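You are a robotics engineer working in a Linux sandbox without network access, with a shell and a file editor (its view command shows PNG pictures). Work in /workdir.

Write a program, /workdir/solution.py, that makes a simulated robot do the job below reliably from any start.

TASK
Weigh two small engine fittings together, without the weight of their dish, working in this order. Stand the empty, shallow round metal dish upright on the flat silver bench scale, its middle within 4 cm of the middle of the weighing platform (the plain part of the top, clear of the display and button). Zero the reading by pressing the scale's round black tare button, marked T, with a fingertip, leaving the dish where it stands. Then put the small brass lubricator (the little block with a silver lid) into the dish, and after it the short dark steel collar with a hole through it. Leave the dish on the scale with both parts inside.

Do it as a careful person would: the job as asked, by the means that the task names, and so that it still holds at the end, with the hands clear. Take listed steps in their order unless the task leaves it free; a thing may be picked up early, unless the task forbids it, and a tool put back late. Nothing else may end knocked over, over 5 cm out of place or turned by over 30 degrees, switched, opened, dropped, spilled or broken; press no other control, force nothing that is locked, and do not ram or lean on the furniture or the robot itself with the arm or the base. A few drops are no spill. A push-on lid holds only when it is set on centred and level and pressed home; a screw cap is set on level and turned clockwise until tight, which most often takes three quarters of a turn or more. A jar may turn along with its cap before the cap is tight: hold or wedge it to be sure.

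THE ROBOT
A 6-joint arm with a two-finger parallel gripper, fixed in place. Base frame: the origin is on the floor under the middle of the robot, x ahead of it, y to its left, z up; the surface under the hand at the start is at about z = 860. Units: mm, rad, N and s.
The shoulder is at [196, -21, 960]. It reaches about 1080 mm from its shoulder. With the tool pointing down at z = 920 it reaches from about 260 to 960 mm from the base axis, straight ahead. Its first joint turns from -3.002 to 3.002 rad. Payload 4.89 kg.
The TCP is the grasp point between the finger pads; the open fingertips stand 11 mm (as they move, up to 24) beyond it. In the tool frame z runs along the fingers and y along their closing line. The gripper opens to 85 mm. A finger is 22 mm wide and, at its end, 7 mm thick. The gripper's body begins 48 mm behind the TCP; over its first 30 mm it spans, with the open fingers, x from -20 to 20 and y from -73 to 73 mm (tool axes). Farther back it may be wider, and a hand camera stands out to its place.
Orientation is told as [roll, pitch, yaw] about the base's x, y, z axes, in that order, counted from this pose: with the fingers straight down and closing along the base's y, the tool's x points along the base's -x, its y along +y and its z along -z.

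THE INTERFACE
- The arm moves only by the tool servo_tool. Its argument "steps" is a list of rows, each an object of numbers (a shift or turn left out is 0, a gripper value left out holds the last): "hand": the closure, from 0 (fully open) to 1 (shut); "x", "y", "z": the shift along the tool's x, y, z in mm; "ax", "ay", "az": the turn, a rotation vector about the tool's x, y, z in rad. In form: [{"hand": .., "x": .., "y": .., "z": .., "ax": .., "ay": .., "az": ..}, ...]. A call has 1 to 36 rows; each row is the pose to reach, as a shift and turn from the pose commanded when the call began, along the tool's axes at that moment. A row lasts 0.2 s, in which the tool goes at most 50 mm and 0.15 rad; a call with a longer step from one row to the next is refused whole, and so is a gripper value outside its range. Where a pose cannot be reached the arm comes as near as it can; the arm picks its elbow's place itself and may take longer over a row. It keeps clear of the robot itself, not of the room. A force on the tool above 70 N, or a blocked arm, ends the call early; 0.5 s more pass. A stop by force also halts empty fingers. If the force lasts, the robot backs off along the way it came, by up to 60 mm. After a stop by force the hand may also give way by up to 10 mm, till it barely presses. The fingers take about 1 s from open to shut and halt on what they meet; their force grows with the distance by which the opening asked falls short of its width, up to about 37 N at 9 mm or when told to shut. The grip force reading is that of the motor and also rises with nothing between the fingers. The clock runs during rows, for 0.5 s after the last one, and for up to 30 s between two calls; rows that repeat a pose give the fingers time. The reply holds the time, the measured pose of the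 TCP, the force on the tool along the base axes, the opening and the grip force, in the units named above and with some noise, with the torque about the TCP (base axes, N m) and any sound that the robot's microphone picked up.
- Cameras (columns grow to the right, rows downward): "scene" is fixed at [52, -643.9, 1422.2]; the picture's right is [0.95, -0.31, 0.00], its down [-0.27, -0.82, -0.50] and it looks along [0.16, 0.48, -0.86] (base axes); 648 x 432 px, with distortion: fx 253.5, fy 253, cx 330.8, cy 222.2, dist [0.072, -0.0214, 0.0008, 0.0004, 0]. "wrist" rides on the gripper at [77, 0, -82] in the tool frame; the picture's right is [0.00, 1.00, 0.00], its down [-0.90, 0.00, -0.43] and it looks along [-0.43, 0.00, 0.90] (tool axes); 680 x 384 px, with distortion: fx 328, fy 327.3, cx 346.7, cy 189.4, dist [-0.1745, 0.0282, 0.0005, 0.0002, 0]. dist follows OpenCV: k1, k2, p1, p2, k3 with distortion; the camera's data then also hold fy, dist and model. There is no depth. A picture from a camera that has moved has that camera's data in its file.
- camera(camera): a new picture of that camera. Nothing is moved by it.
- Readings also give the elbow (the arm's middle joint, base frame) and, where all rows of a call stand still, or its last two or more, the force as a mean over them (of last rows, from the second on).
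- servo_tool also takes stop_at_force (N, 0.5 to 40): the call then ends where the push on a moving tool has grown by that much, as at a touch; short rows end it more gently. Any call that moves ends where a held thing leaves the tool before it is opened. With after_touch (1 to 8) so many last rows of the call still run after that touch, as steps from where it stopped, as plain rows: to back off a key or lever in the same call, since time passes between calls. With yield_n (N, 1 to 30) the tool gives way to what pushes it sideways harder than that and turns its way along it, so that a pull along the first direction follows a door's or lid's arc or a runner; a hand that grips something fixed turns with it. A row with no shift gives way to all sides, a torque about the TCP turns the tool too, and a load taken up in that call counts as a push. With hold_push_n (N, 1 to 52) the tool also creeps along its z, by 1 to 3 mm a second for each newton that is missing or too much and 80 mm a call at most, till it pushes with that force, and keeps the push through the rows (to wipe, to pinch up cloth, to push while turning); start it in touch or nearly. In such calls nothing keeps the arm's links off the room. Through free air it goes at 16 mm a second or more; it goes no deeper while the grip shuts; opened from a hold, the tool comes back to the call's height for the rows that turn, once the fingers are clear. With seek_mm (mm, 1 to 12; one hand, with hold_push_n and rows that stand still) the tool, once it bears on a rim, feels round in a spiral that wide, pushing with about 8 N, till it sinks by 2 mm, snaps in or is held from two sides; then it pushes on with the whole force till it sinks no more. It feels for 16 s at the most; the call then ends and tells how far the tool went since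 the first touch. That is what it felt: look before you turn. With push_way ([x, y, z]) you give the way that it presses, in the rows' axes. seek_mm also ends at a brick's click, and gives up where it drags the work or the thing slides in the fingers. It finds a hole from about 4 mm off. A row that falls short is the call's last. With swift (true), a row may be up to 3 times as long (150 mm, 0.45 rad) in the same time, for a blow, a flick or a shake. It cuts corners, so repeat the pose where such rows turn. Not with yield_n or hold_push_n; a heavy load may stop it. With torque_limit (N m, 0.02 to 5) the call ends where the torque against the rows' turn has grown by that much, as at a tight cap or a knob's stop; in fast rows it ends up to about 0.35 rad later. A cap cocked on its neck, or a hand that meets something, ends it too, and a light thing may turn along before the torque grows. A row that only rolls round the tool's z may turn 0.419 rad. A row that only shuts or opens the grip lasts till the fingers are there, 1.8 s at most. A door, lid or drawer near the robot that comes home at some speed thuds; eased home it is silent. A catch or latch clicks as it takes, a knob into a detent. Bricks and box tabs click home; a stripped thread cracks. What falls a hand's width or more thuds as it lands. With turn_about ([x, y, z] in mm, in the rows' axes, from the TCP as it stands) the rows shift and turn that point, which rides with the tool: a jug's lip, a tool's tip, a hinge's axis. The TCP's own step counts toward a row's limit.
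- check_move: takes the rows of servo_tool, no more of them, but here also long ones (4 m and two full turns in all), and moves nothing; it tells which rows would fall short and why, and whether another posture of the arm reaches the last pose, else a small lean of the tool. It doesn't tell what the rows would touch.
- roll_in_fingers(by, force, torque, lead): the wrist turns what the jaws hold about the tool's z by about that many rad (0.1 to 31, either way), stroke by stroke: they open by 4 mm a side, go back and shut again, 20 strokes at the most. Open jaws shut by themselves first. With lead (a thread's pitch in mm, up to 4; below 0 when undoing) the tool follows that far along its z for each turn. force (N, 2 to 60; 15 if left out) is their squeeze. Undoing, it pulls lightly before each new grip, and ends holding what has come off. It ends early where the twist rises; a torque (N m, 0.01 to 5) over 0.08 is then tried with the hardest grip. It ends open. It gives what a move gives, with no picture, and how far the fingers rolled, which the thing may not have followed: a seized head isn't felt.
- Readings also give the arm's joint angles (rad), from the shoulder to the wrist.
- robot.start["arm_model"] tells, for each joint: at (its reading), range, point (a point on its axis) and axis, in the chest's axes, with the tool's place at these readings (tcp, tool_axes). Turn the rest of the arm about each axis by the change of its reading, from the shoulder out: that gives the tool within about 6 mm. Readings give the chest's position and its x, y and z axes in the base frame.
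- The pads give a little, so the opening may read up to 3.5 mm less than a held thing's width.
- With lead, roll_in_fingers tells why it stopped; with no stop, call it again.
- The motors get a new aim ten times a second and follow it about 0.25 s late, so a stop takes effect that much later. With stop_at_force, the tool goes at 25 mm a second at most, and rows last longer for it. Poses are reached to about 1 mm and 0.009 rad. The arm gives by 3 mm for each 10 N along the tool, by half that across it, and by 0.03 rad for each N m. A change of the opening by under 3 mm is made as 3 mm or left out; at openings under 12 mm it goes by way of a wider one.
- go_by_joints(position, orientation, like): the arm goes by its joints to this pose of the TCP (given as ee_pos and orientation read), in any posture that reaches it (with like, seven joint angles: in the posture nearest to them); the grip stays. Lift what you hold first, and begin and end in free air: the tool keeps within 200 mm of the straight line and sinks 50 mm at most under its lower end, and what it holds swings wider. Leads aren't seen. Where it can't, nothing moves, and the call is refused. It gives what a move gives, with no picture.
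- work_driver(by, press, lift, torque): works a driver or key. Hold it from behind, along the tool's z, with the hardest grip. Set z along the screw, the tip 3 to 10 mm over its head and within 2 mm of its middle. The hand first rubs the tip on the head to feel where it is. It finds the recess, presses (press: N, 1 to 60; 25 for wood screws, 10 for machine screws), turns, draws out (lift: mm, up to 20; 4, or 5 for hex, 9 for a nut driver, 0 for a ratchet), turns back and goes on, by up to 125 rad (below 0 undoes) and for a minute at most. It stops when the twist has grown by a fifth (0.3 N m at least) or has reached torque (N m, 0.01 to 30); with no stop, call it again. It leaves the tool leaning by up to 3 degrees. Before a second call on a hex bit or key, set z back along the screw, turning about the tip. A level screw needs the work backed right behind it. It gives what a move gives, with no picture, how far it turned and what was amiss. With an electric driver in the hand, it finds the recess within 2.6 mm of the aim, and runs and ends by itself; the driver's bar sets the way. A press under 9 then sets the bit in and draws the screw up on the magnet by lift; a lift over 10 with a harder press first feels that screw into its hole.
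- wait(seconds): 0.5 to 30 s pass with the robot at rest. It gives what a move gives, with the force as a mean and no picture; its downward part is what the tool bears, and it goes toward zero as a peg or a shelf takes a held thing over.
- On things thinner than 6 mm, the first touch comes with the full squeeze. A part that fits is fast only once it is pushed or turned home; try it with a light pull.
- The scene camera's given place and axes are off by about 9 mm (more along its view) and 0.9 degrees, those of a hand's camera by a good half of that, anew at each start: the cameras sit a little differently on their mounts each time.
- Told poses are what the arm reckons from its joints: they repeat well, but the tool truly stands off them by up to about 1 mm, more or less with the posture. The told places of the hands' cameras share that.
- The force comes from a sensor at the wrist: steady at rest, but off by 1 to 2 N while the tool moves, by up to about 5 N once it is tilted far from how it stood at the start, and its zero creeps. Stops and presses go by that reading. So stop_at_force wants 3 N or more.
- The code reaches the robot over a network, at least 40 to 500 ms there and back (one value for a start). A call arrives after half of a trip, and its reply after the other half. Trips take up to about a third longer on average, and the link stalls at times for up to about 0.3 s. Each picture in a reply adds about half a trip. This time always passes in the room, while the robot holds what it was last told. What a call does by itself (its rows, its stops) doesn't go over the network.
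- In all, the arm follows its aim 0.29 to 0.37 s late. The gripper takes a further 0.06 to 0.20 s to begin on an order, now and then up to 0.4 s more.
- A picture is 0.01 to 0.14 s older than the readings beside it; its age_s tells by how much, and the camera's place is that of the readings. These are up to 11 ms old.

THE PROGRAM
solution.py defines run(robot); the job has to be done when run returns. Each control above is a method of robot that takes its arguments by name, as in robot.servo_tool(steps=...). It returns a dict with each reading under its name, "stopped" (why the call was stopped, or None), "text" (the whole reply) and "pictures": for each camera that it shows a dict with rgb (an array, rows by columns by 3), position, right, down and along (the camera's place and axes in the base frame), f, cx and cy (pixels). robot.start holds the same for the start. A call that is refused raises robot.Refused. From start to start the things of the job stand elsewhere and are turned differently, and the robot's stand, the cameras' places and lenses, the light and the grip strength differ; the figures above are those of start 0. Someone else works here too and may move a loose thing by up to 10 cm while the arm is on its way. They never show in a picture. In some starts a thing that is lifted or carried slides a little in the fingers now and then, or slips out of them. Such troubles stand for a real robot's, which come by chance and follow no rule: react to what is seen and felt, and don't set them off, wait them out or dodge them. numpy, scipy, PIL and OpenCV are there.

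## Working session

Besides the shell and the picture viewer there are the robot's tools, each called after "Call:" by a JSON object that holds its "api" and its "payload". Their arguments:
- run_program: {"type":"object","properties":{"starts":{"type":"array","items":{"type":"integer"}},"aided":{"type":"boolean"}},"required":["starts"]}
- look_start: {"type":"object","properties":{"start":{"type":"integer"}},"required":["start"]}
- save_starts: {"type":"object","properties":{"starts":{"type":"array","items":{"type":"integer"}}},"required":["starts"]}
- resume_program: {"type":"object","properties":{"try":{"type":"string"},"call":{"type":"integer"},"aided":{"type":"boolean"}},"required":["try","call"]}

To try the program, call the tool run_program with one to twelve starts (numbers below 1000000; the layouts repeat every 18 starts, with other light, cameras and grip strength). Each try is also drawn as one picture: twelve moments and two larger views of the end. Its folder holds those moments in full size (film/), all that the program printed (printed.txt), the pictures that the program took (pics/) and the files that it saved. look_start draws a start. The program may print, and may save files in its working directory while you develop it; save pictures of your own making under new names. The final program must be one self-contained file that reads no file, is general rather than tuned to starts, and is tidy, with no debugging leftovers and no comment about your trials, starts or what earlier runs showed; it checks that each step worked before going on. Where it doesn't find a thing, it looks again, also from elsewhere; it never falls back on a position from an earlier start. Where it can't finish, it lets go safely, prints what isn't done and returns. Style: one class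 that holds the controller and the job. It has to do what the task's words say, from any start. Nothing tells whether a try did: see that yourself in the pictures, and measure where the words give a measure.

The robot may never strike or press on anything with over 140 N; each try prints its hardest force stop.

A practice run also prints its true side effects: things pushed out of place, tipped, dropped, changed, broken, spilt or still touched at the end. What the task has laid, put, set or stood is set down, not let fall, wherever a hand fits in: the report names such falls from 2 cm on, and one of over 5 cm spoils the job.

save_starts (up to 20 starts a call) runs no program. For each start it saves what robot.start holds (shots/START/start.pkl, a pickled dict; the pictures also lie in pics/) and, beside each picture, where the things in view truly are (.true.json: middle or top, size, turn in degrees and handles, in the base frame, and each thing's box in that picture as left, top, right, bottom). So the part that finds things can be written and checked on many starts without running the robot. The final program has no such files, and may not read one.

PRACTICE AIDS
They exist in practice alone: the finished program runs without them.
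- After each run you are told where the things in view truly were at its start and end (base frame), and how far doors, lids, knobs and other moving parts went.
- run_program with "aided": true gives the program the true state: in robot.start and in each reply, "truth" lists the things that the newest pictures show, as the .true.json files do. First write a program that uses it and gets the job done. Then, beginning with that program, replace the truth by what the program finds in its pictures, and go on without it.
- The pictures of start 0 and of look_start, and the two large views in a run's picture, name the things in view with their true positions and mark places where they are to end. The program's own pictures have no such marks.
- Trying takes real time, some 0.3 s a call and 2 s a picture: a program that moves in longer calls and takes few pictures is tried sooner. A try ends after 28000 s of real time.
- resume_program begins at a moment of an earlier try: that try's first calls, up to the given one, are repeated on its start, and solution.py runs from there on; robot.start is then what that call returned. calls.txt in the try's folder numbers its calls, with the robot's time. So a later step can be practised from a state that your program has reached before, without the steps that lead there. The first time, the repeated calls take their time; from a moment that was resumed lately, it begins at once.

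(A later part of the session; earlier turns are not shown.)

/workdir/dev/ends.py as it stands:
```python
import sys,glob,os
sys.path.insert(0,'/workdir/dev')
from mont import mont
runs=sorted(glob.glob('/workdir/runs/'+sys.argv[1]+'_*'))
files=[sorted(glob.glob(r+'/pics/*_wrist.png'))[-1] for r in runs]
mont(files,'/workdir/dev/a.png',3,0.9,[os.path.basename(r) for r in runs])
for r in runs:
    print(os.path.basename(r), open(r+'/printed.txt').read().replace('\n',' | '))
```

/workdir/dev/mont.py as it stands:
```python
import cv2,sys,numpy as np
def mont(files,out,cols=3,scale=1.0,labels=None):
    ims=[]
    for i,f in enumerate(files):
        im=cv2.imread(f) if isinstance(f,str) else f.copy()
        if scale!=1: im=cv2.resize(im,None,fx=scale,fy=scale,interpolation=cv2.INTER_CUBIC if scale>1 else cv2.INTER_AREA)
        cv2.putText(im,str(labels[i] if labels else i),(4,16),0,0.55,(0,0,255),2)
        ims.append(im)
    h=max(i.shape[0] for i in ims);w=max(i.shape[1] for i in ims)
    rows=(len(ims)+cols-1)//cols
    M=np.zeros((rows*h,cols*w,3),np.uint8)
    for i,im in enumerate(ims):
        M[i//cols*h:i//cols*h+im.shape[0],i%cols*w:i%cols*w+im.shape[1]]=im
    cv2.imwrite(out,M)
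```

View /workdir/dev/a.png

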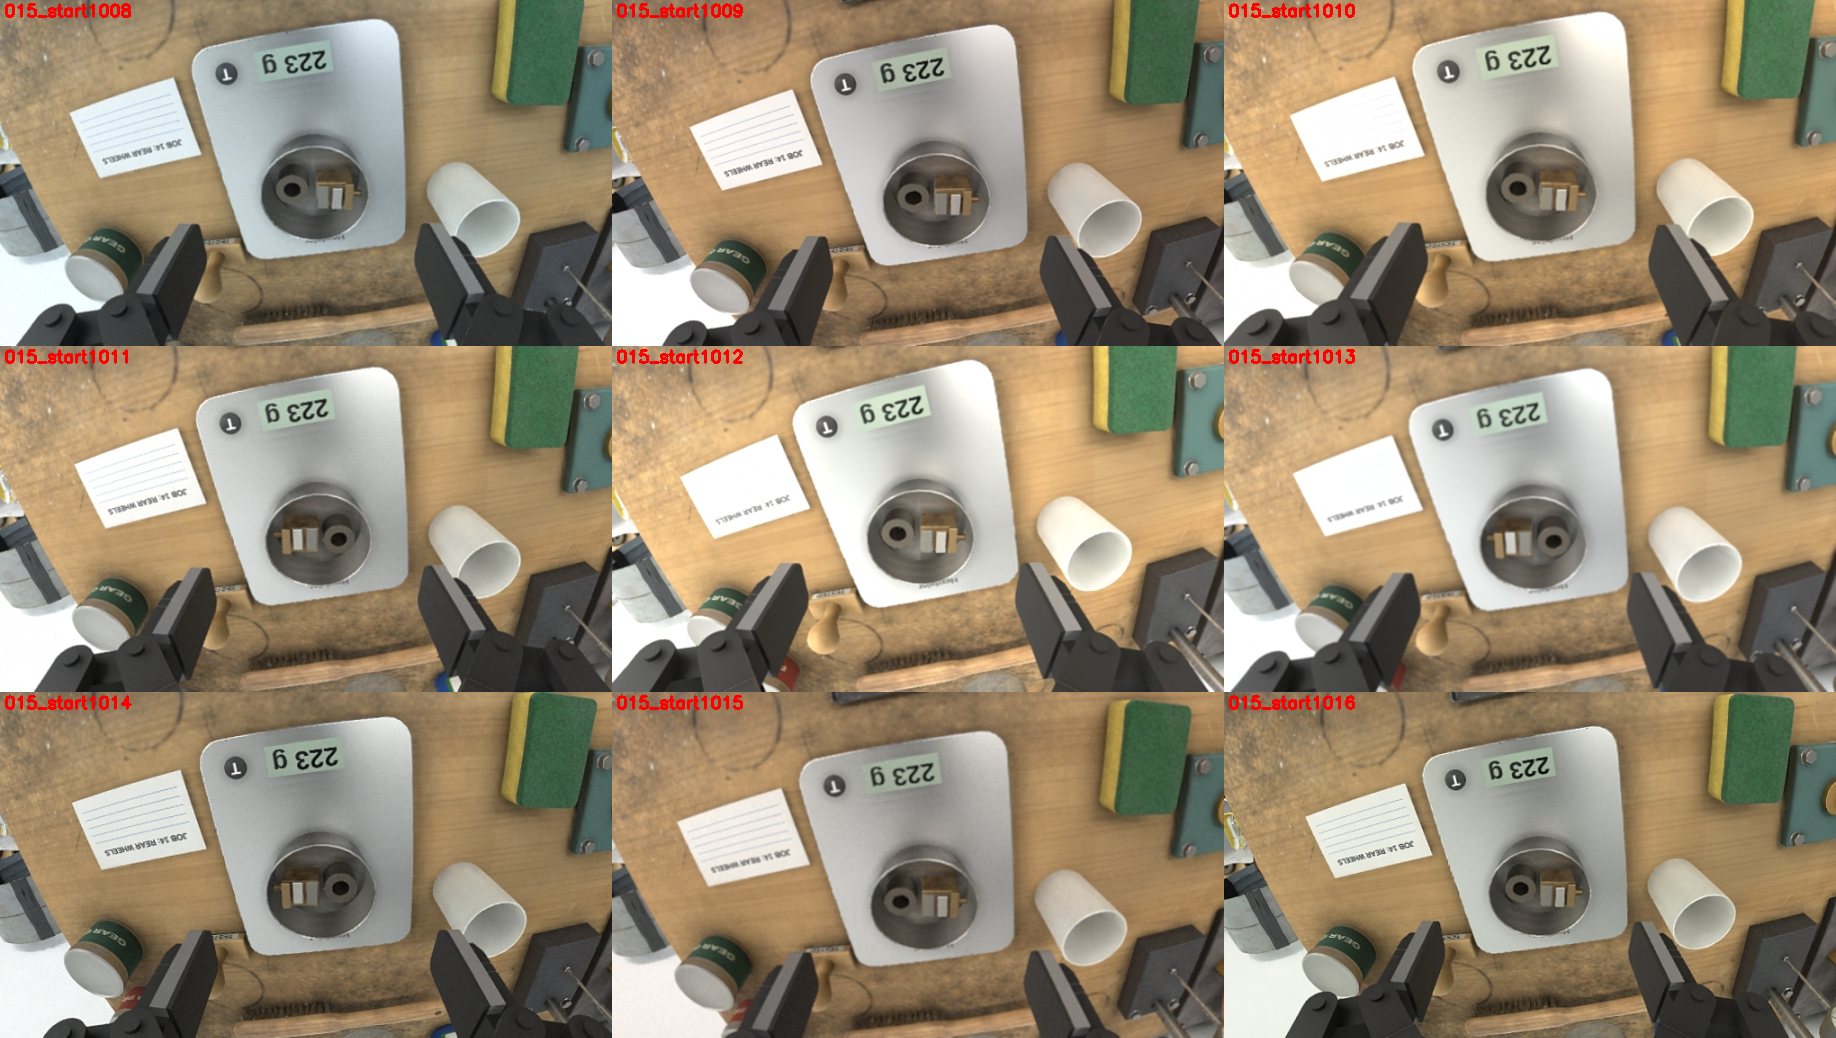

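Call:
{"api": "run_program", "payload": {"starts": [1017,1018,1019,1020,1021,1022,1023,1024,1025], "aided": false}}

```text
start 1017: the program ran to its end; ended at 200 s after 74 calls; force stops 0; side effects: none; picture: runs/016_start1017/film.png
truly, at the start (base frame, mm): weighing dish middle [537.0, -213.0, 878.0], turned 4.0 degrees; bench scale pan top [435.0, -757.0, 878.0], turned -140.0 degrees; bench scale tare button middle [326.0, -713.0, 879.0], slid to -0.0 (shut 0.0, open 2.0); brass lubricator middle [389.0, -381.0, 875.0], turned -8.0 degrees; dark spacer collar middle [602.0, -326.0, 871.0], turned 178.0 degrees
truly, at the end (base frame, mm): weighing dish middle [435.0, -760.0, 896.0], turned -31.0 degrees; bench scale pan top [435.0, -757.0, 878.0], turned -140.0 degrees; bench scale tare button middle [326.0, -713.0, 879.0], slid to -0.0 (shut 0.0, open 2.0); brass lubricator middle [453.0, -750.0, 897.0], turned -60.0 degrees; dark spacer collar middle [419.0, -768.0, 893.0], turned -127.0 degrees; bench scale middle [423.0, -743.0, 869.0], turned -140.0 degrees; pot of small nuts middle [569.0, -699.0, 898.0], turned -140.0 degrees; rubber stamp middle [396.0, -897.0, 899.0], turned -140.0 degrees; job card middle [261.0, -814.0, 861.0], turned -137.0 degrees; sponge middle [536.0, -551.0, 876.0]; ink pad middle [289.0, -568.0, 868.0], turned -140.0 degrees; wire brush middle [561.0, -915.0, 880.0], turned -136.0 degrees; grease tin lid middle [282.0, -980.0, 913.0], turned -120.0 degrees; grease tin middle [282.0, -980.0, 888.0], turned -120.0 degrees; gauge lifting knob middle [769.0, -696.0, 1041.0], slid to -0.0 (shut 0.0, open 24.0); primer tin lid middle [353.0, -1064.0, 913.0], turned -120.0 degrees
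truly, parts that move: bench scale tare button slides from 0 (shut) to 2 (open) mm: -0 at the start, -0 to 1 on the way, -0 at the end; vice jaw slides from 0 (shut) to 80 (open) mm: 0 at the start, 0 to 0 on the way, 0 at the end; vice screw bar turns from 0 (shut) to 200 (open) degrees: 0 at the start, 0 to 0 on the way, 0 at the end; mesh rig crank turns from 0 (shut) to 360 (open) degrees: 0 at the start, 0 to 0 on the way, 0 at the end; gauge lifting knob slides from 0 (shut) to 24 (open) mm: -0 at the start, -0 to -0 on the way, -0 at the end; test pump lever turns from 0 (shut) to 40 (open) degrees: -0 at the start, -0 to -0 on the way, -0 at the end; pump ram slides from 0 (shut) to 32 (open) mm: 0 at the start, 0 to 0 on the way, 0 at the end; let-off valve turns from 0 (shut) to 90 (open) degrees: 0 at the start, 0 to 0 on the way, 0 at the end
Done: stand the dish on the scale
Done: zero the reading
Done: put the lubricator into the dish
Done: put the collar into the dish

start 1018: the program ran to its end; ended at 191 s after 74 calls; force stops 0; side effects: none; picture: runs/016_start1018/film.png
truly, at the start (base frame, mm): weighing dish middle [353.0, -310.0, 878.0], turned 123.0 degrees; bench scale pan top [487.0, -665.0, 878.0], turned -131.0 degrees; bench scale tare button middle [372.0, -639.0, 879.0], slid to -0.0 (shut 0.0, open 2.0); brass lubricator middle [522.0, -339.0, 875.0], turned 28.0 degrees; dark spacer collar middle [590.0, -302.0, 871.0], turned -129.0 degrees; ink pad middle [312.0, -502.0, 868.0], turned -131.0 degrees; vice jaw middle [40.0, -558.0, 930.0], slid to 0.0 (shut 0.0, open 80.0); vice screw bar middle [-17.0, -509.0, 906.0], turned to 0.0 degrees (shut 0.0, open 200.0); job card middle [324.0, -749.0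, 861.0], turned -128.0 degrees; bench scale middle [473.0, -653.0, 869.0], turned -131.0 degrees; sponge middle [553.0, -445.0, 876.0]
truly, at the end (base frame, mm): weighing dish middle [487.0, -664.0, 896.0], turned 110.0 degrees; bench scale pan top [487.0, -665.0, 878.0], turned -131.0 degrees; bench scale tare button middle [372.0, -639.0, 879.0], slid to -0.0 (shut 0.0, open 2.0); brass lubricator middle [502.0, -653.0, 897.0], turned -54.0 degrees; dark spacer collar middle [472.0, -675.0, 893.0], turned -64.0 degrees; bench scale middle [473.0, -653.0, 869.0], turned -131.0 degrees; pot of small nuts middle [610.0, -586.0, 898.0], turned -131.0 degrees; rubber stamp middle [470.0, -809.0, 899.0], turned -131.0 degrees; job card middle [324.0, -749.0, 861.0], turned -128.0 degrees; sponge middle [553.0, -445.0, 876.0]; ink pad middle [312.0, -502.0, 868.0], turned -131.0 degrees; wire brush middle [636.0, -800.0, 880.0], turned -127.0 degrees; grease tin lid middle [372.0, -909.0, 913.0], turned -111.0 degrees; grease tin middle [372.0, -909.0, 888.0], turned -111.0 degrees; gauge lifting knob middle [806.0, -551.0, 1041.0], slid to -0.0 (shut 0.0, open 24.0); primer tin lid middle [455.0, -980.0, 913.0], turned -111.0 degrees
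truly, parts that move: bench scale tare button slides from 0 (shut) to 2 (open) mm: -0 at the start, -0 to 1 on the way, -0 at the end; vice jaw slides from 0 (shut) to 80 (open) mm: 0 at the start, 0 to 0 on the way, 0 at the end; vice screw bar turns from 0 (shut) to 200 (open) degrees: 0 at the start, 0 to 0 on the way, 0 at the end; mesh rig crank turns from 0 (shut) to 360 (open) degrees: 0 at the start, 0 to 0 on the way, 0 at the end; test pump lever turns from 0 (shut) to 40 (open) degrees: -0 at the start, -0 to -0 on the way, -0 at the end; pump ram slides from 0 (shut) to 32 (open) mm: 0 at the start, 0 to 0 on the way, 0 at the end; gauge lifting knob slides from 0 (shut) to 24 (open) mm: -0 at the start, -0 to -0 on the way, -0 at the end; gauge needle turns from 0 (shut) to 350 (open) degrees: -0 at the start, -0 to -0 on the way, -0 at the end
Done: stand the dish on the scale
Done: zero the reading
Done: put the lubricator into the dish
Done: put the collar into the dish

start 1019: the program ran to its end; ended at 218 s after 78 calls; force stops 0; side effects: none; picture: runs/016_start1019/film.png
truly, at the start (base frame, mm): weighing dish middle [417.0, -246.0, 878.0], turned -92.0 degrees; bench scale pan top [442.0, -716.0, 878.0], turned -136.0 degrees; bench scale tare button middle [330.0, -679.0, 879.0], slid to -0.0 (shut 0.0, open 2.0); brass lubricator middle [585.0, -366.0, 875.0], turned 80.0 degrees; dark spacer collar middle [479.0, -408.0, 871.0], turned -112.0 degrees; ink pad middle [285.0, -537.0, 868.0], turned -136.0 degrees; sponge middle [530.0, -504.0, 876.0]; bench scale middle [430.0, -703.0, 869.0], turned -136.0 degrees; pot of small nuts middle [572.0, -649.0, 898.0], turned -136.0 degrees; vice jaw middle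 [8.0, -566.0, 930.0], slid to 0.0 (shut 0.0, open 80.0); mesh rig crank middle [719.0, -399.0, 900.0], turned to 0.0 degrees (shut 0.0, open 360.0)
truly, at the end (base frame, mm): weighing dish middle [442.0, -716.0, 896.0], turned -118.0 degrees; bench scale pan top [442.0, -716.0, 878.0], turned -136.0 degrees; bench scale tare button middle [330.0, -679.0, 879.0], slid to -0.0 (shut 0.0, open 2.0); brass lubricator middle [424.0, -726.0, 897.0], turned 122.0 degrees; dark spacer collar middle [457.0, -707.0, 893.0], turned -26.0 degrees; bench scale middle [430.0, -703.0, 869.0], turned -136.0 degrees; pot of small nuts middle [572.0, -649.0, 898.0], turned -136.0 degrees; rubber stamp middle [412.0, -858.0, 899.0], turned -136.0 degrees; job card middle [272.0, -784.0, 861.0], turned -133.0 degrees; sponge middle [530.0, -504.0, 876.0]; ink pad middle [285.0, -537.0, 868.0], turned -136.0 degrees; wire brush middle [578.0, -865.0, 880.0], turned -132.0 degrees; grease tin lid middle [304.0, -947.0, 913.0], turned -116.0 degrees; grease tin middle [304.0, -947.0, 888.0], turned -116.0 degrees; gauge lifting knob middle [771.0, -634.0, 1041.0], slid to -0.0 (shut 0.0, open 24.0); water jug middle [672.0, -928.0, 932.0], turned -136.0 degrees
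truly, parts that move: bench scale tare button slides from 0 (shut) to 2 (open) mm: -0 at the start, -0 to 1.6 on the way, -0 at the end; vice jaw slides from 0 (shut) to 80 (open) mm: 0 at the start, 0 to 0 on the way, 0 at the end; mesh rig crank turns from 0 (shut) to 360 (open) degrees: 0 at the start, 0 to 0 on the way, 0 at the end; vice screw bar turns from 0 (shut) to 200 (open) degrees: 0 at the start, 0 to 0 on the way, 0 at the end; test pump lever turns from 0 (shut) to 40 (open) degrees: -0 at the start, -0 to -0 on the way, -0 at the end; gauge lifting knob slides from 0 (shut) to 24 (open) mm: -0 at the start, -0 to -0 on the way, -0 at the end; let-off valve turns from 0 (shut) to 90 (open) degrees: 0 at the start, 0 to 0 on the way, 0 at the end; pump ram slides from 0 (shut) to 32 (open) mm: 0 at the start, 0 to 0 on the way, 0 at the end
Done: stand the dish on the scale
Done: zero the reading
Done: put the lubricator into the dish
Done: put the collar into the dish

start 1020: the program ran to its end; ended at 210 s after 86 calls; force stops 0; side effects: none; picture: runs/016_start1020/film.png
truly, at the start (base frame, mm): weighing dish middle [674.0, -288.0, 878.0], turned -44.0 degrees; bench scale pan top [478.0, -749.0, 878.0], turned -140.0 degrees; bench scale tare button middle [369.0, -705.0, 879.0], slid to -0.0 (shut 0.0, open 2.0); brass lubricator middle [397.0, -410.0, 875.0], turned 152.0 degrees; dark spacer collar middle [421.0, -492.0, 871.0], turned 129.0 degrees; sponge middle [578.0, -542.0, 876.0]; ink pad middle [332.0, -561.0, 868.0], turned -140.0 degrees; mesh rig crank middle [773.0, -449.0, 900.0], turned to 0.0 degrees (shut 0.0, open 360.0)
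truly, at the end (base frame, mm): weighing dish middle [477.0, -749.0, 896.0], turned -76.0 degrees; bench scale pan top [478.0, -749.0, 878.0], turned -140.0 degrees; bench scale tare button middle [369.0, -705.0, 879.0], slid to -0.0 (shut 0.0, open 2.0); brass lubricator middle [461.0, -760.0, 897.0], turned 123.0 degrees; dark spacer collar middle [491.0, -738.0, 893.0], turned 138.0 degrees; bench scale middle [467.0, -735.0, 869.0], turned -140.0 degrees; pot of small nuts middle [612.0, -690.0, 898.0], turned -140.0 degrees; rubber stamp middle [440.0, -889.0, 899.0], turned -140.0 degrees; job card middle [305.0, -807.0, 861.0], turned -137.0 degrees; sponge middle [578.0, -542.0, 876.0]; ink pad middle [332.0, -561.0, 868.0], turned -140.0 degrees; wire brush middle [605.0, -906.0, 880.0], turned -136.0 degrees; grease tin lid middle [327.0, -972.0, 913.0], turned -120.0 degrees; grease tin middle [327.0, -972.0, 888.0], turned -120.0 degrees; gauge lifting knob middle [812.0, -686.0, 1041.0], slid to -0.0 (shut 0.0, open 24.0); water jug middle [695.0, -974.0, 932.0], turned -140.0 degrees
truly, parts that move: bench scale tare button slides from 0 (shut) to 2 (open) mm: -0 at the start, -0 to 1.3 on the way, -0 at the end; mesh rig crank turns from 0 (shut) to 360 (open) degrees: 0 at the start, 0 to 0 on the way, 0 at the end; vice jaw slides from 0 (shut) to 80 (open) mm: 0 at the start, 0 to 0 on the way, 0 at the end; vice screw bar turns from 0 (shut) to 200 (open) degrees: 0 at the start, 0 to 0 on the way, 0 at the end; gauge lifting knob slides from 0 (shut) to 24 (open) mm: -0 at the start, -0 to -0 on the way, -0 at the end; test pump lever turns from 0 (shut) to 40 (open) degrees: -0 at the start, -0 to -0 on the way, -0 at the end; top tool chest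 drawer slides from 0 (shut) to 375 (open) mm: 0 at the start, 0 to 0 on the way, 0 at the end; pump ram slides from 0 (shut) to 32 (open) mm: 0 at the start, 0 to 0 on the way, 0 at the end
Done: stand the dish on the scale
Done: zero the reading
Done: put the lubricator into the dish
The collar slipped out of the fingers
Done: put the collar into the dish

start 1021: the program ran to its end; ended at 201 s after 74 calls; force stops 0; side effects: none; picture: runs/016_start1021/film.png
truly, at the start (base frame, mm): weighing dish middle [314.0, -342.0, 878.0], turned -103.0 degrees; bench scale pan top [420.0, -715.0, 878.0], turned -139.0 degrees; bench scale tare button middle [311.0, -672.0, 879.0], slid to -0.0 (shut 0.0, open 2.0); brass lubricator middle [352.0, -439.0, 875.0], turned 74.0 degrees; dark spacer collar middle [484.0, -229.0, 871.0], turned -21.0 degrees; ink pad middle [273.0, -528.0, 868.0], turned -139.0 degrees; sponge middle [519.0, -508.0, 876.0]; bench scale middle [409.0, -702.0, 869.0], turned -139.0 degrees; pot of small nuts middle [554.0, -656.0, 898.0], turned -139.0 degrees
truly, at the end (base frame, mm): weighing dish middle [419.0, -716.0, 896.0], turned -116.0 degrees; bench scale pan top [420.0, -715.0, 878.0], turned -139.0 degrees; bench scale tare button middle [311.0, -672.0, 879.0], slid to -0.0 (shut 0.0, open 2.0); brass lubricator middle [403.0, -726.0, 897.0], turned 120.0 degrees; dark spacer collar middle [434.0, -707.0, 893.0], turned 45.0 degrees; bench scale middle [409.0, -702.0, 869.0], turned -139.0 degrees; pot of small nuts middle [554.0, -656.0, 898.0], turned -139.0 degrees; rubber stamp middle [383.0, -856.0, 899.0], turned -139.0 degrees; job card middle [247.0, -775.0, 861.0], turned -136.0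 degrees; sponge middle [519.0, -508.0, 876.0]; ink pad middle [273.0, -528.0, 868.0], turned -139.0 degrees; wire brush middle [548.0, -872.0, 880.0], turned -135.0 degrees; grease tin lid middle [270.0, -940.0, 913.0], turned -119.0 degrees; grease tin middle [270.0, -940.0, 888.0], turned -119.0 degrees; gauge lifting knob middle [754.0, -650.0, 1041.0], slid to -0.0 (shut 0.0, open 24.0); primer tin lid middle [342.0, -1023.0, 913.0], turned -119.0 degrees
truly, parts that move: bench scale tare button slides from 0 (shut) to 2 (open) mm: -0 at the start, -0 to 1.2 on the way, -0 at the end; vice jaw slides from 0 (shut) to 80 (open) mm: 0 at the start, 0 to 0 on the way, 0 at the end; vice screw bar turns from 0 (shut) to 200 (open) degrees: 0 at the start, 0 to 0 on the way, 0 at the end; mesh rig crank turns from 0 (shut) to 360 (open) degrees: 0 at the start, 0 to 0 on the way, 0 at the end; test pump lever turns from 0 (shut) to 40 (open) degrees: -0 at the start, -0 to -0 on the way, -0 at the end; gauge lifting knob slides from 0 (shut) to 24 (open) mm: -0 at the start, -0 to -0 on the way, -0 at the end; let-off valve turns from 0 (shut) to 90 (open) degrees: 0 at the start, 0 to 0 on the way, 0 at the end; pump ram slides from 0 (shut) to 32 (open) mm: 0 at the start, 0 to 0 on the way, 0 at the end
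Done: stand the dish on the scale
Done: zero the reading
Done: put the lubricator into the dish
Done: put the collar into the dish

start 1022: the program ran to its end; ended at 207 s after 82 calls; force stops 0; side effects: none; picture: runs/016_start1022/film.png
truly, at the start (base frame, mm): weighing dish middle [551.0, -172.0, 878.0], turned 45.0 degrees; bench scale pan top [478.0, -696.0, 878.0], turned -137.0 degrees; bench scale tare button middle [367.0, -658.0, 879.0], slid to -0.0 (shut 0.0, open 2.0); brass lubricator middle [430.0, -346.0, 875.0], turned 68.0 degrees; dark spacer collar middle [688.0, -218.0, 871.0], turned -31.0 degrees; vice jaw middle [45.0, -542.0, 930.0], slid to 0.0 (shut 0.0, open 80.0); ink pad middle [322.0, -516.0, 868.0], turned -137.0 degrees; vice screw bar middle [-6.0, -488.0, 906.0], turned to 0.0 degrees (shut 0.0, open 200.0); job card middle [308.0, -763.0, 861.0], turned -134.0 degrees; bench scale middle [466.0, -683.0, 869.0], turned -137.0 degrees; rubber stamp middle [447.0, -838.0, 899.0], turned -137.0 degrees; sponge middle [567.0, -484.0, 876.0]; grease tin lid middle [338.0, -927.0, 913.0], turned -117.0 degrees
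truly, at the end (base frame, mm): weighing dish middle [478.0, -695.0, 896.0], turned 7.0 degrees; bench scale pan top [478.0, -696.0, 878.0], turned -137.0 degrees; bench scale tare button middle [367.0, -658.0, 879.0], slid to -0.0 (shut 0.0, open 2.0); brass lubricator middle [464.0, -707.0, 897.0], turned 124.0 degrees; dark spacer collar middle [490.0, -684.0, 893.0], turned 29.0 degrees; bench scale middle [466.0, -683.0, 869.0], turned -137.0 degrees; pot of small nuts middle [609.0, -631.0, 898.0], turned -137.0 degrees; rubber stamp middle [447.0, -838.0, 899.0], turned -137.0 degrees; job card middle [308.0, -763.0, 861.0], turned -134.0 degrees; sponge middle [567.0, -484.0, 876.0]; ink pad middle [322.0, -516.0, 868.0], turned -137.0 degrees; wire brush middle [613.0, -846.0, 880.0], turned -133.0 degrees; grease tin lid middle [338.0, -927.0, 913.0], turned -117.0 degrees; grease tin middle [338.0, -927.0, 888.0], turned -117.0 degrees; gauge lifting knob middle [808.0, -616.0, 1041.0], slid to -0.0 (shut 0.0, open 24.0); water jug middle [706.0, -909.0, 932.0], turned -137.0 degrees
truly, parts that move: bench scale tare button slides from 0 (shut) to 2 (open) mm: -0 at the start, -0 to 1.3 on the way, -0 at the end; vice jaw slides from 0 (shut) to 80 (open) mm: 0 at the start, 0 to 0 on the way, 0 at the end; vice screw bar turns from 0 (shut) to 200 (open) degrees: 0 at the start, 0 to 0 on the way, 0 at the end; mesh rig crank turns from 0 (shut) to 360 (open) degrees: 0 at the start, 0 to 0 on the way, 0 at the end; gauge lifting knob slides from 0 (shut) to 24 (open) mm: -0 at the start, -0 to -0 on the way, -0 at the end; let-off valve turns from 0 (shut) to 90 (open) degrees: 0 at the start, 0 to 0 on the way, 0 at the end; pump ram slides from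 0 (shut) to 32 (open) mm: 0 at the start, 0 to 0 on the way, 0 at the end
Done: stand the dish on the scale
Done: zero the reading
Done: put the lubricator into the dish
Done: put the collar into the dish

start 1023: the program ran to its end; ended at 242 s after 88 calls; force stops 0; side effects: none; picture: runs/016_start1023/film.png
truly, at the start (base frame, mm): weighing dish middle [387.0, -321.0, 878.0], turned -112.0 degrees; bench scale pan top [499.0, -732.0, 878.0], turned -133.0 degrees; bench scale tare button middle [386.0, -700.0, 879.0], slid to -0.0 (shut 0.0, open 2.0); brass lubricator middle [484.0, -544.0, 875.0], turned 8.0 degrees; dark spacer collar middle [587.0, -302.0, 871.0], turned 6.0 degrees; mesh rig crank middle [760.0, -402.0, 900.0], turned to 0.0 degrees (shut 0.0, open 360.0)
truly, at the end (base frame, mm): weighing dish middle [500.0, -732.0, 896.0], turned -126.0 degrees; bench scale pan top [499.0, -732.0, 878.0], turned -133.0 degrees; bench scale tare button middle [386.0, -700.0, 879.0], slid to -0.0 (shut 0.0, open 2.0); brass lubricator middle [516.0, -723.0, 897.0], turned -56.0 degrees; dark spacer collar middle [482.0, -742.0, 896.0], turned 30.0 degrees; bench scale middle [486.0, -720.0, 869.0], turned -133.0 degrees; pot of small nuts middle [626.0, -659.0, 898.0], turned -133.0 degrees; rubber stamp middle [476.0, -875.0, 899.0], turned -133.0 degrees; job card middle [333.0, -808.0, 861.0], turned -130.0 degrees; sponge middle [576.0, -516.0, 876.0]; ink pad middle [333.0, -561.0, 868.0], turned -133.0 degrees; wire brush middle [642.0, -875.0, 880.0], turned -129.0 degrees; grease tin lid middle [372.0, -970.0, 913.0], turned -113.0 degrees; grease tin middle [372.0, -970.0, 888.0], turned -113.0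 degrees; gauge lifting knob middle [824.0, -634.0, 1041.0], slid to -0.0 (shut 0.0, open 24.0); water jug middle [739.0, -932.0, 932.0], turned -133.0 degrees
truly, parts that move: bench scale tare button slides from 0 (shut) to 2 (open) mm: -0 at the start, -0 to 1.6 on the way, -0 at the end; mesh rig crank turns from 0 (shut) to 360 (open) degrees: 0 at the start, 0 to 0 on the way, 0 at the end; vice jaw slides from 0 (shut) to 80 (open) mm: 0 at the start, 0 to 0 on the way, 0 at the end; vice screw bar turns from 0 (shut) to 200 (open) degrees: 0 at the start, 0 to 0 on the way, 0 at the end; gauge lifting knob slides from 0 (shut) to 24 (open) mm: -0 at the start, -0 to -0 on the way, -0 at the end; test pump lever turns from 0 (shut) to 40 (open) degrees: -0 at the start, -0 to -0 on the way, -0 at the end; let-off valve turns from 0 (shut) to 90 (open) degrees: 0 at the start, 0 to 0 on the way, 0 at the end; pump ram slides from 0 (shut) to 32 (open) mm: 0 at the start, 0 to 0 on the way, 0 at the end
Done: stand the dish on the scale
Done: zero the reading
Done: put the lubricator into the dish
The collar slipped out of the fingers
Done: put the collar into the dish

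start 1024: the program ran to its end; ended at 202 s after 82 calls; force stops 0; side effects: none; picture: runs/016_start1024/film.png
truly, at the start (base frame, mm): weighing dish middle [638.0, -301.0, 878.0], turned 91.0 degrees; bench scale pan top [472.0, -763.0, 878.0], turned -140.0 degrees; bench scale tare button middle [363.0, -719.0, 879.0], slid to -0.0 (shut 0.0, open 2.0); brass lubricator middle [344.0, -429.0, 875.0], turned 178.0 degrees; dark spacer collar middle [464.0, -312.0, 871.0], turned -2.0 degrees; sponge middle [574.0, -557.0, 876.0]
truly, at the end (base frame, mm): weighing dish middle [471.0, -763.0, 896.0], turned 58.0 degrees; bench scale pan top [472.0, -763.0, 878.0], turned -140.0 degrees; bench scale tare button middle [363.0, -719.0, 879.0], slid to -0.0 (shut 0.0, open 2.0); brass lubricator middle [454.0, -774.0, 897.0], turned 121.0 degrees; dark spacer collar middle [486.0, -753.0, 893.0], turned 64.0 degrees; bench scale middle [461.0, -750.0, 869.0], turned -140.0 degrees; pot of small nuts middle [607.0, -706.0, 898.0], turned -140.0 degrees; rubber stamp middle [433.0, -903.0, 899.0], turned -140.0 degrees; job card middle [298.0, -820.0, 861.0], turned -137.0 degrees; sponge middle [574.0, -557.0, 876.0]; ink pad middle [327.0, -574.0, 868.0], turned -140.0 degrees; wire brush middle [598.0, -922.0, 880.0], turned -136.0 degrees; grease tin lid middle [319.0, -985.0, 913.0], turned -120.0 degrees; grease tin middle [319.0, -985.0, 888.0], turned -120.0 degrees; gauge lifting knob middle [806.0, -703.0, 1041.0], slid to -0.0 (shut 0.0, open 24.0); primer tin lid middle [389.0, -1070.0, 913.0], turned -120.0 degrees
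truly, parts that move: bench scale tare button slides from 0 (shut) to 2 (open) mm: -0 at the start, -0 to 1.6 on the way, -0 at the end; vice jaw slides from 0 (shut) to 80 (open) mm: 0 at the start, 0 to 0 on the way, 0 at the end; vice screw bar turns from 0 (shut) to 200 (open) degrees: 0 at the start, 0 to 0 on the way, 0 at the end; mesh rig crank turns from 0 (shut) to 360 (open) degrees: 0 at the start, 0 to 0 on the way, 0 at the end; gauge lifting knob slides from 0 (shut) to 24 (open) mm: -0 at the start, -0 to -0 on the way, -0 at the end; test pump lever turns from 0 (shut) to 40 (open) degrees: -0 at the start, -0 to -0 on the way, -0 at the end; pump ram slides from 0 (shut) to 32 (open) mm: 0 at the start, 0 to 0 on the way, 0 at the end
Done: stand the dish on the scale
Done: zero the reading
Done: put the lubricator into the dish
Done: put the collar into the dish

start 1025: the program ran to its end; ended at 175 s after 74 calls; force stops 0; side effects: none; picture: runs/016_start1025/film.png
truly, at the start (base frame, mm): weighing dish middle [488.0, -399.0, 878.0], turned -157.0 degrees; bench scale pan top [504.0, -710.0, 878.0], turned -137.0 degrees; brass lubricator middle [272.0, -410.0, 875.0], turned 68.0 degrees; dark spacer collar middle [715.0, -301.0, 871.0], turned 51.0 degrees; mesh rig crank middle [783.0, -395.0, 900.0], turned to 0.0 degrees (shut 0.0, open 360.0); steel parts tray middle [896.0, -207.0, 871.0], turned -137.0 degrees
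truly, at the end (base frame, mm): weighing dish middle [504.0, -711.0, 896.0], turned -171.0 degrees; bench scale pan top [504.0, -710.0, 878.0], turned -137.0 degrees; bench scale tare button middle [393.0, -672.0, 879.0], slid to -0.0 (shut 0.0, open 2.0); brass lubricator middle [488.0, -722.0, 897.0], turned 126.0 degrees; dark spacer collar middle [518.0, -700.0, 893.0], turned 121.0 degrees; bench scale middle [492.0, -697.0, 869.0], turned -137.0 degrees; pot of small nuts middle [635.0, -645.0, 898.0], turned -137.0 degrees; rubber stamp middle [473.0, -852.0, 899.0], turned -137.0 degrees; job card middle [334.0, -777.0, 861.0], turned -134.0 degrees; sponge middle [593.0, -499.0, 876.0]; ink pad middle [348.0, -530.0, 868.0], turned -137.0 degrees; wire brush middle [639.0, -861.0, 880.0], turned -133.0 degrees; grease tin lid middle [364.0, -941.0, 913.0], turned -117.0 degrees; grease tin middle [364.0, -941.0, 888.0], turned -117.0 degrees; gauge lifting knob middle [834.0, -630.0, 1041.0], slid to -0.0 (shut 0.0, open 24.0); primer tin lid middle [439.0, -1021.0, 913.0], turned -117.0 degrees
truly, parts that move: mesh rig crank turns from 0 (shut) to 360 (open) degrees: 0 at the start, 0 to 0 on the way, 0 at the end; vice jaw slides from 0 (shut) to 80 (open) mm: 0 at the start, 0 to 0 on the way, 0 at the end; vice screw bar turns from 0 (shut) to 200 (open) degrees: 0 at the start, 0 to 0 on the way, 0 at the end; bench scale tare button slides from 0 (shut) to 2 (open) mm: -0 at the start, -0 to 1.7 on the way, -0 at the end; gauge needle turns from 0 (shut) to 350 (open) degrees: -0 at the start, -0 to -0 on the way, -0 at the end; gauge lifting knob slides from 0 (shut) to 24 (open) mm: -0 at the start, -0 to -0 on the way, -0 at the end; top tool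 chest drawer slides from 0 (shut) to 375 (open) mm: 0 at the start, 0 to 0 on the way, 0 at the end; let-off valve turns from 0 (shut) to 90 (open) degrees: 0 at the start, 0 to 0 on the way, 0 at the end
Done: stand the dish on the scale
Done: zero the reading
Done: put the lubricator into the dish
Done: put the collar into the dish
```

```bash
cd /workdir && python3 dev/ends.py 016
```

```text
016_start1017 Done: stand the dish on the scale | Done: zero the reading | Done: put the lubricator into the dish | Done: put the collar into the dish | 
016_start1018 Done: stand the dish on the scale | Done: zero the reading | Done: put the lubricator into the dish | Done: put the collar into the dish | 
016_start1019 Done: stand the dish on the scale | Done: zero the reading | Done: put the lubricator into the dish | Done: put the collar into the dish | 
016_start1020 Done: stand the dish on the scale | Done: zero the reading | Done: put the lubricator into the dish | The collar slipped out of the fingers | Done: put the collar into the dish | 
016_start1021 Done: stand the dish on the scale | Done: zero the reading | Done: put the lubricator into the dish | Done: put the collar into the dish | 
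016_start1022 Done: stand the dish on the scale | Done: zero the reading | Done: put the lubricator into the dish | Done: put the collar into the dish | 
016_start1023 Done: stand the dish on the scale | Done: zero the reading | Done: put the lubricator into the dish | The collar slipped out of the fingers | Done: put the collar into the dish | 
016_start1024 Done: stand the dish on the scale | Done: zero the reading | Done: put the lubricator into the dish | Done: put the collar into the dish | 
016_start1025 Done: stand the dish on the scale | Done: zero the reading | Done: put the lubricator into the dish | Done: put the collar into the dish | 
```

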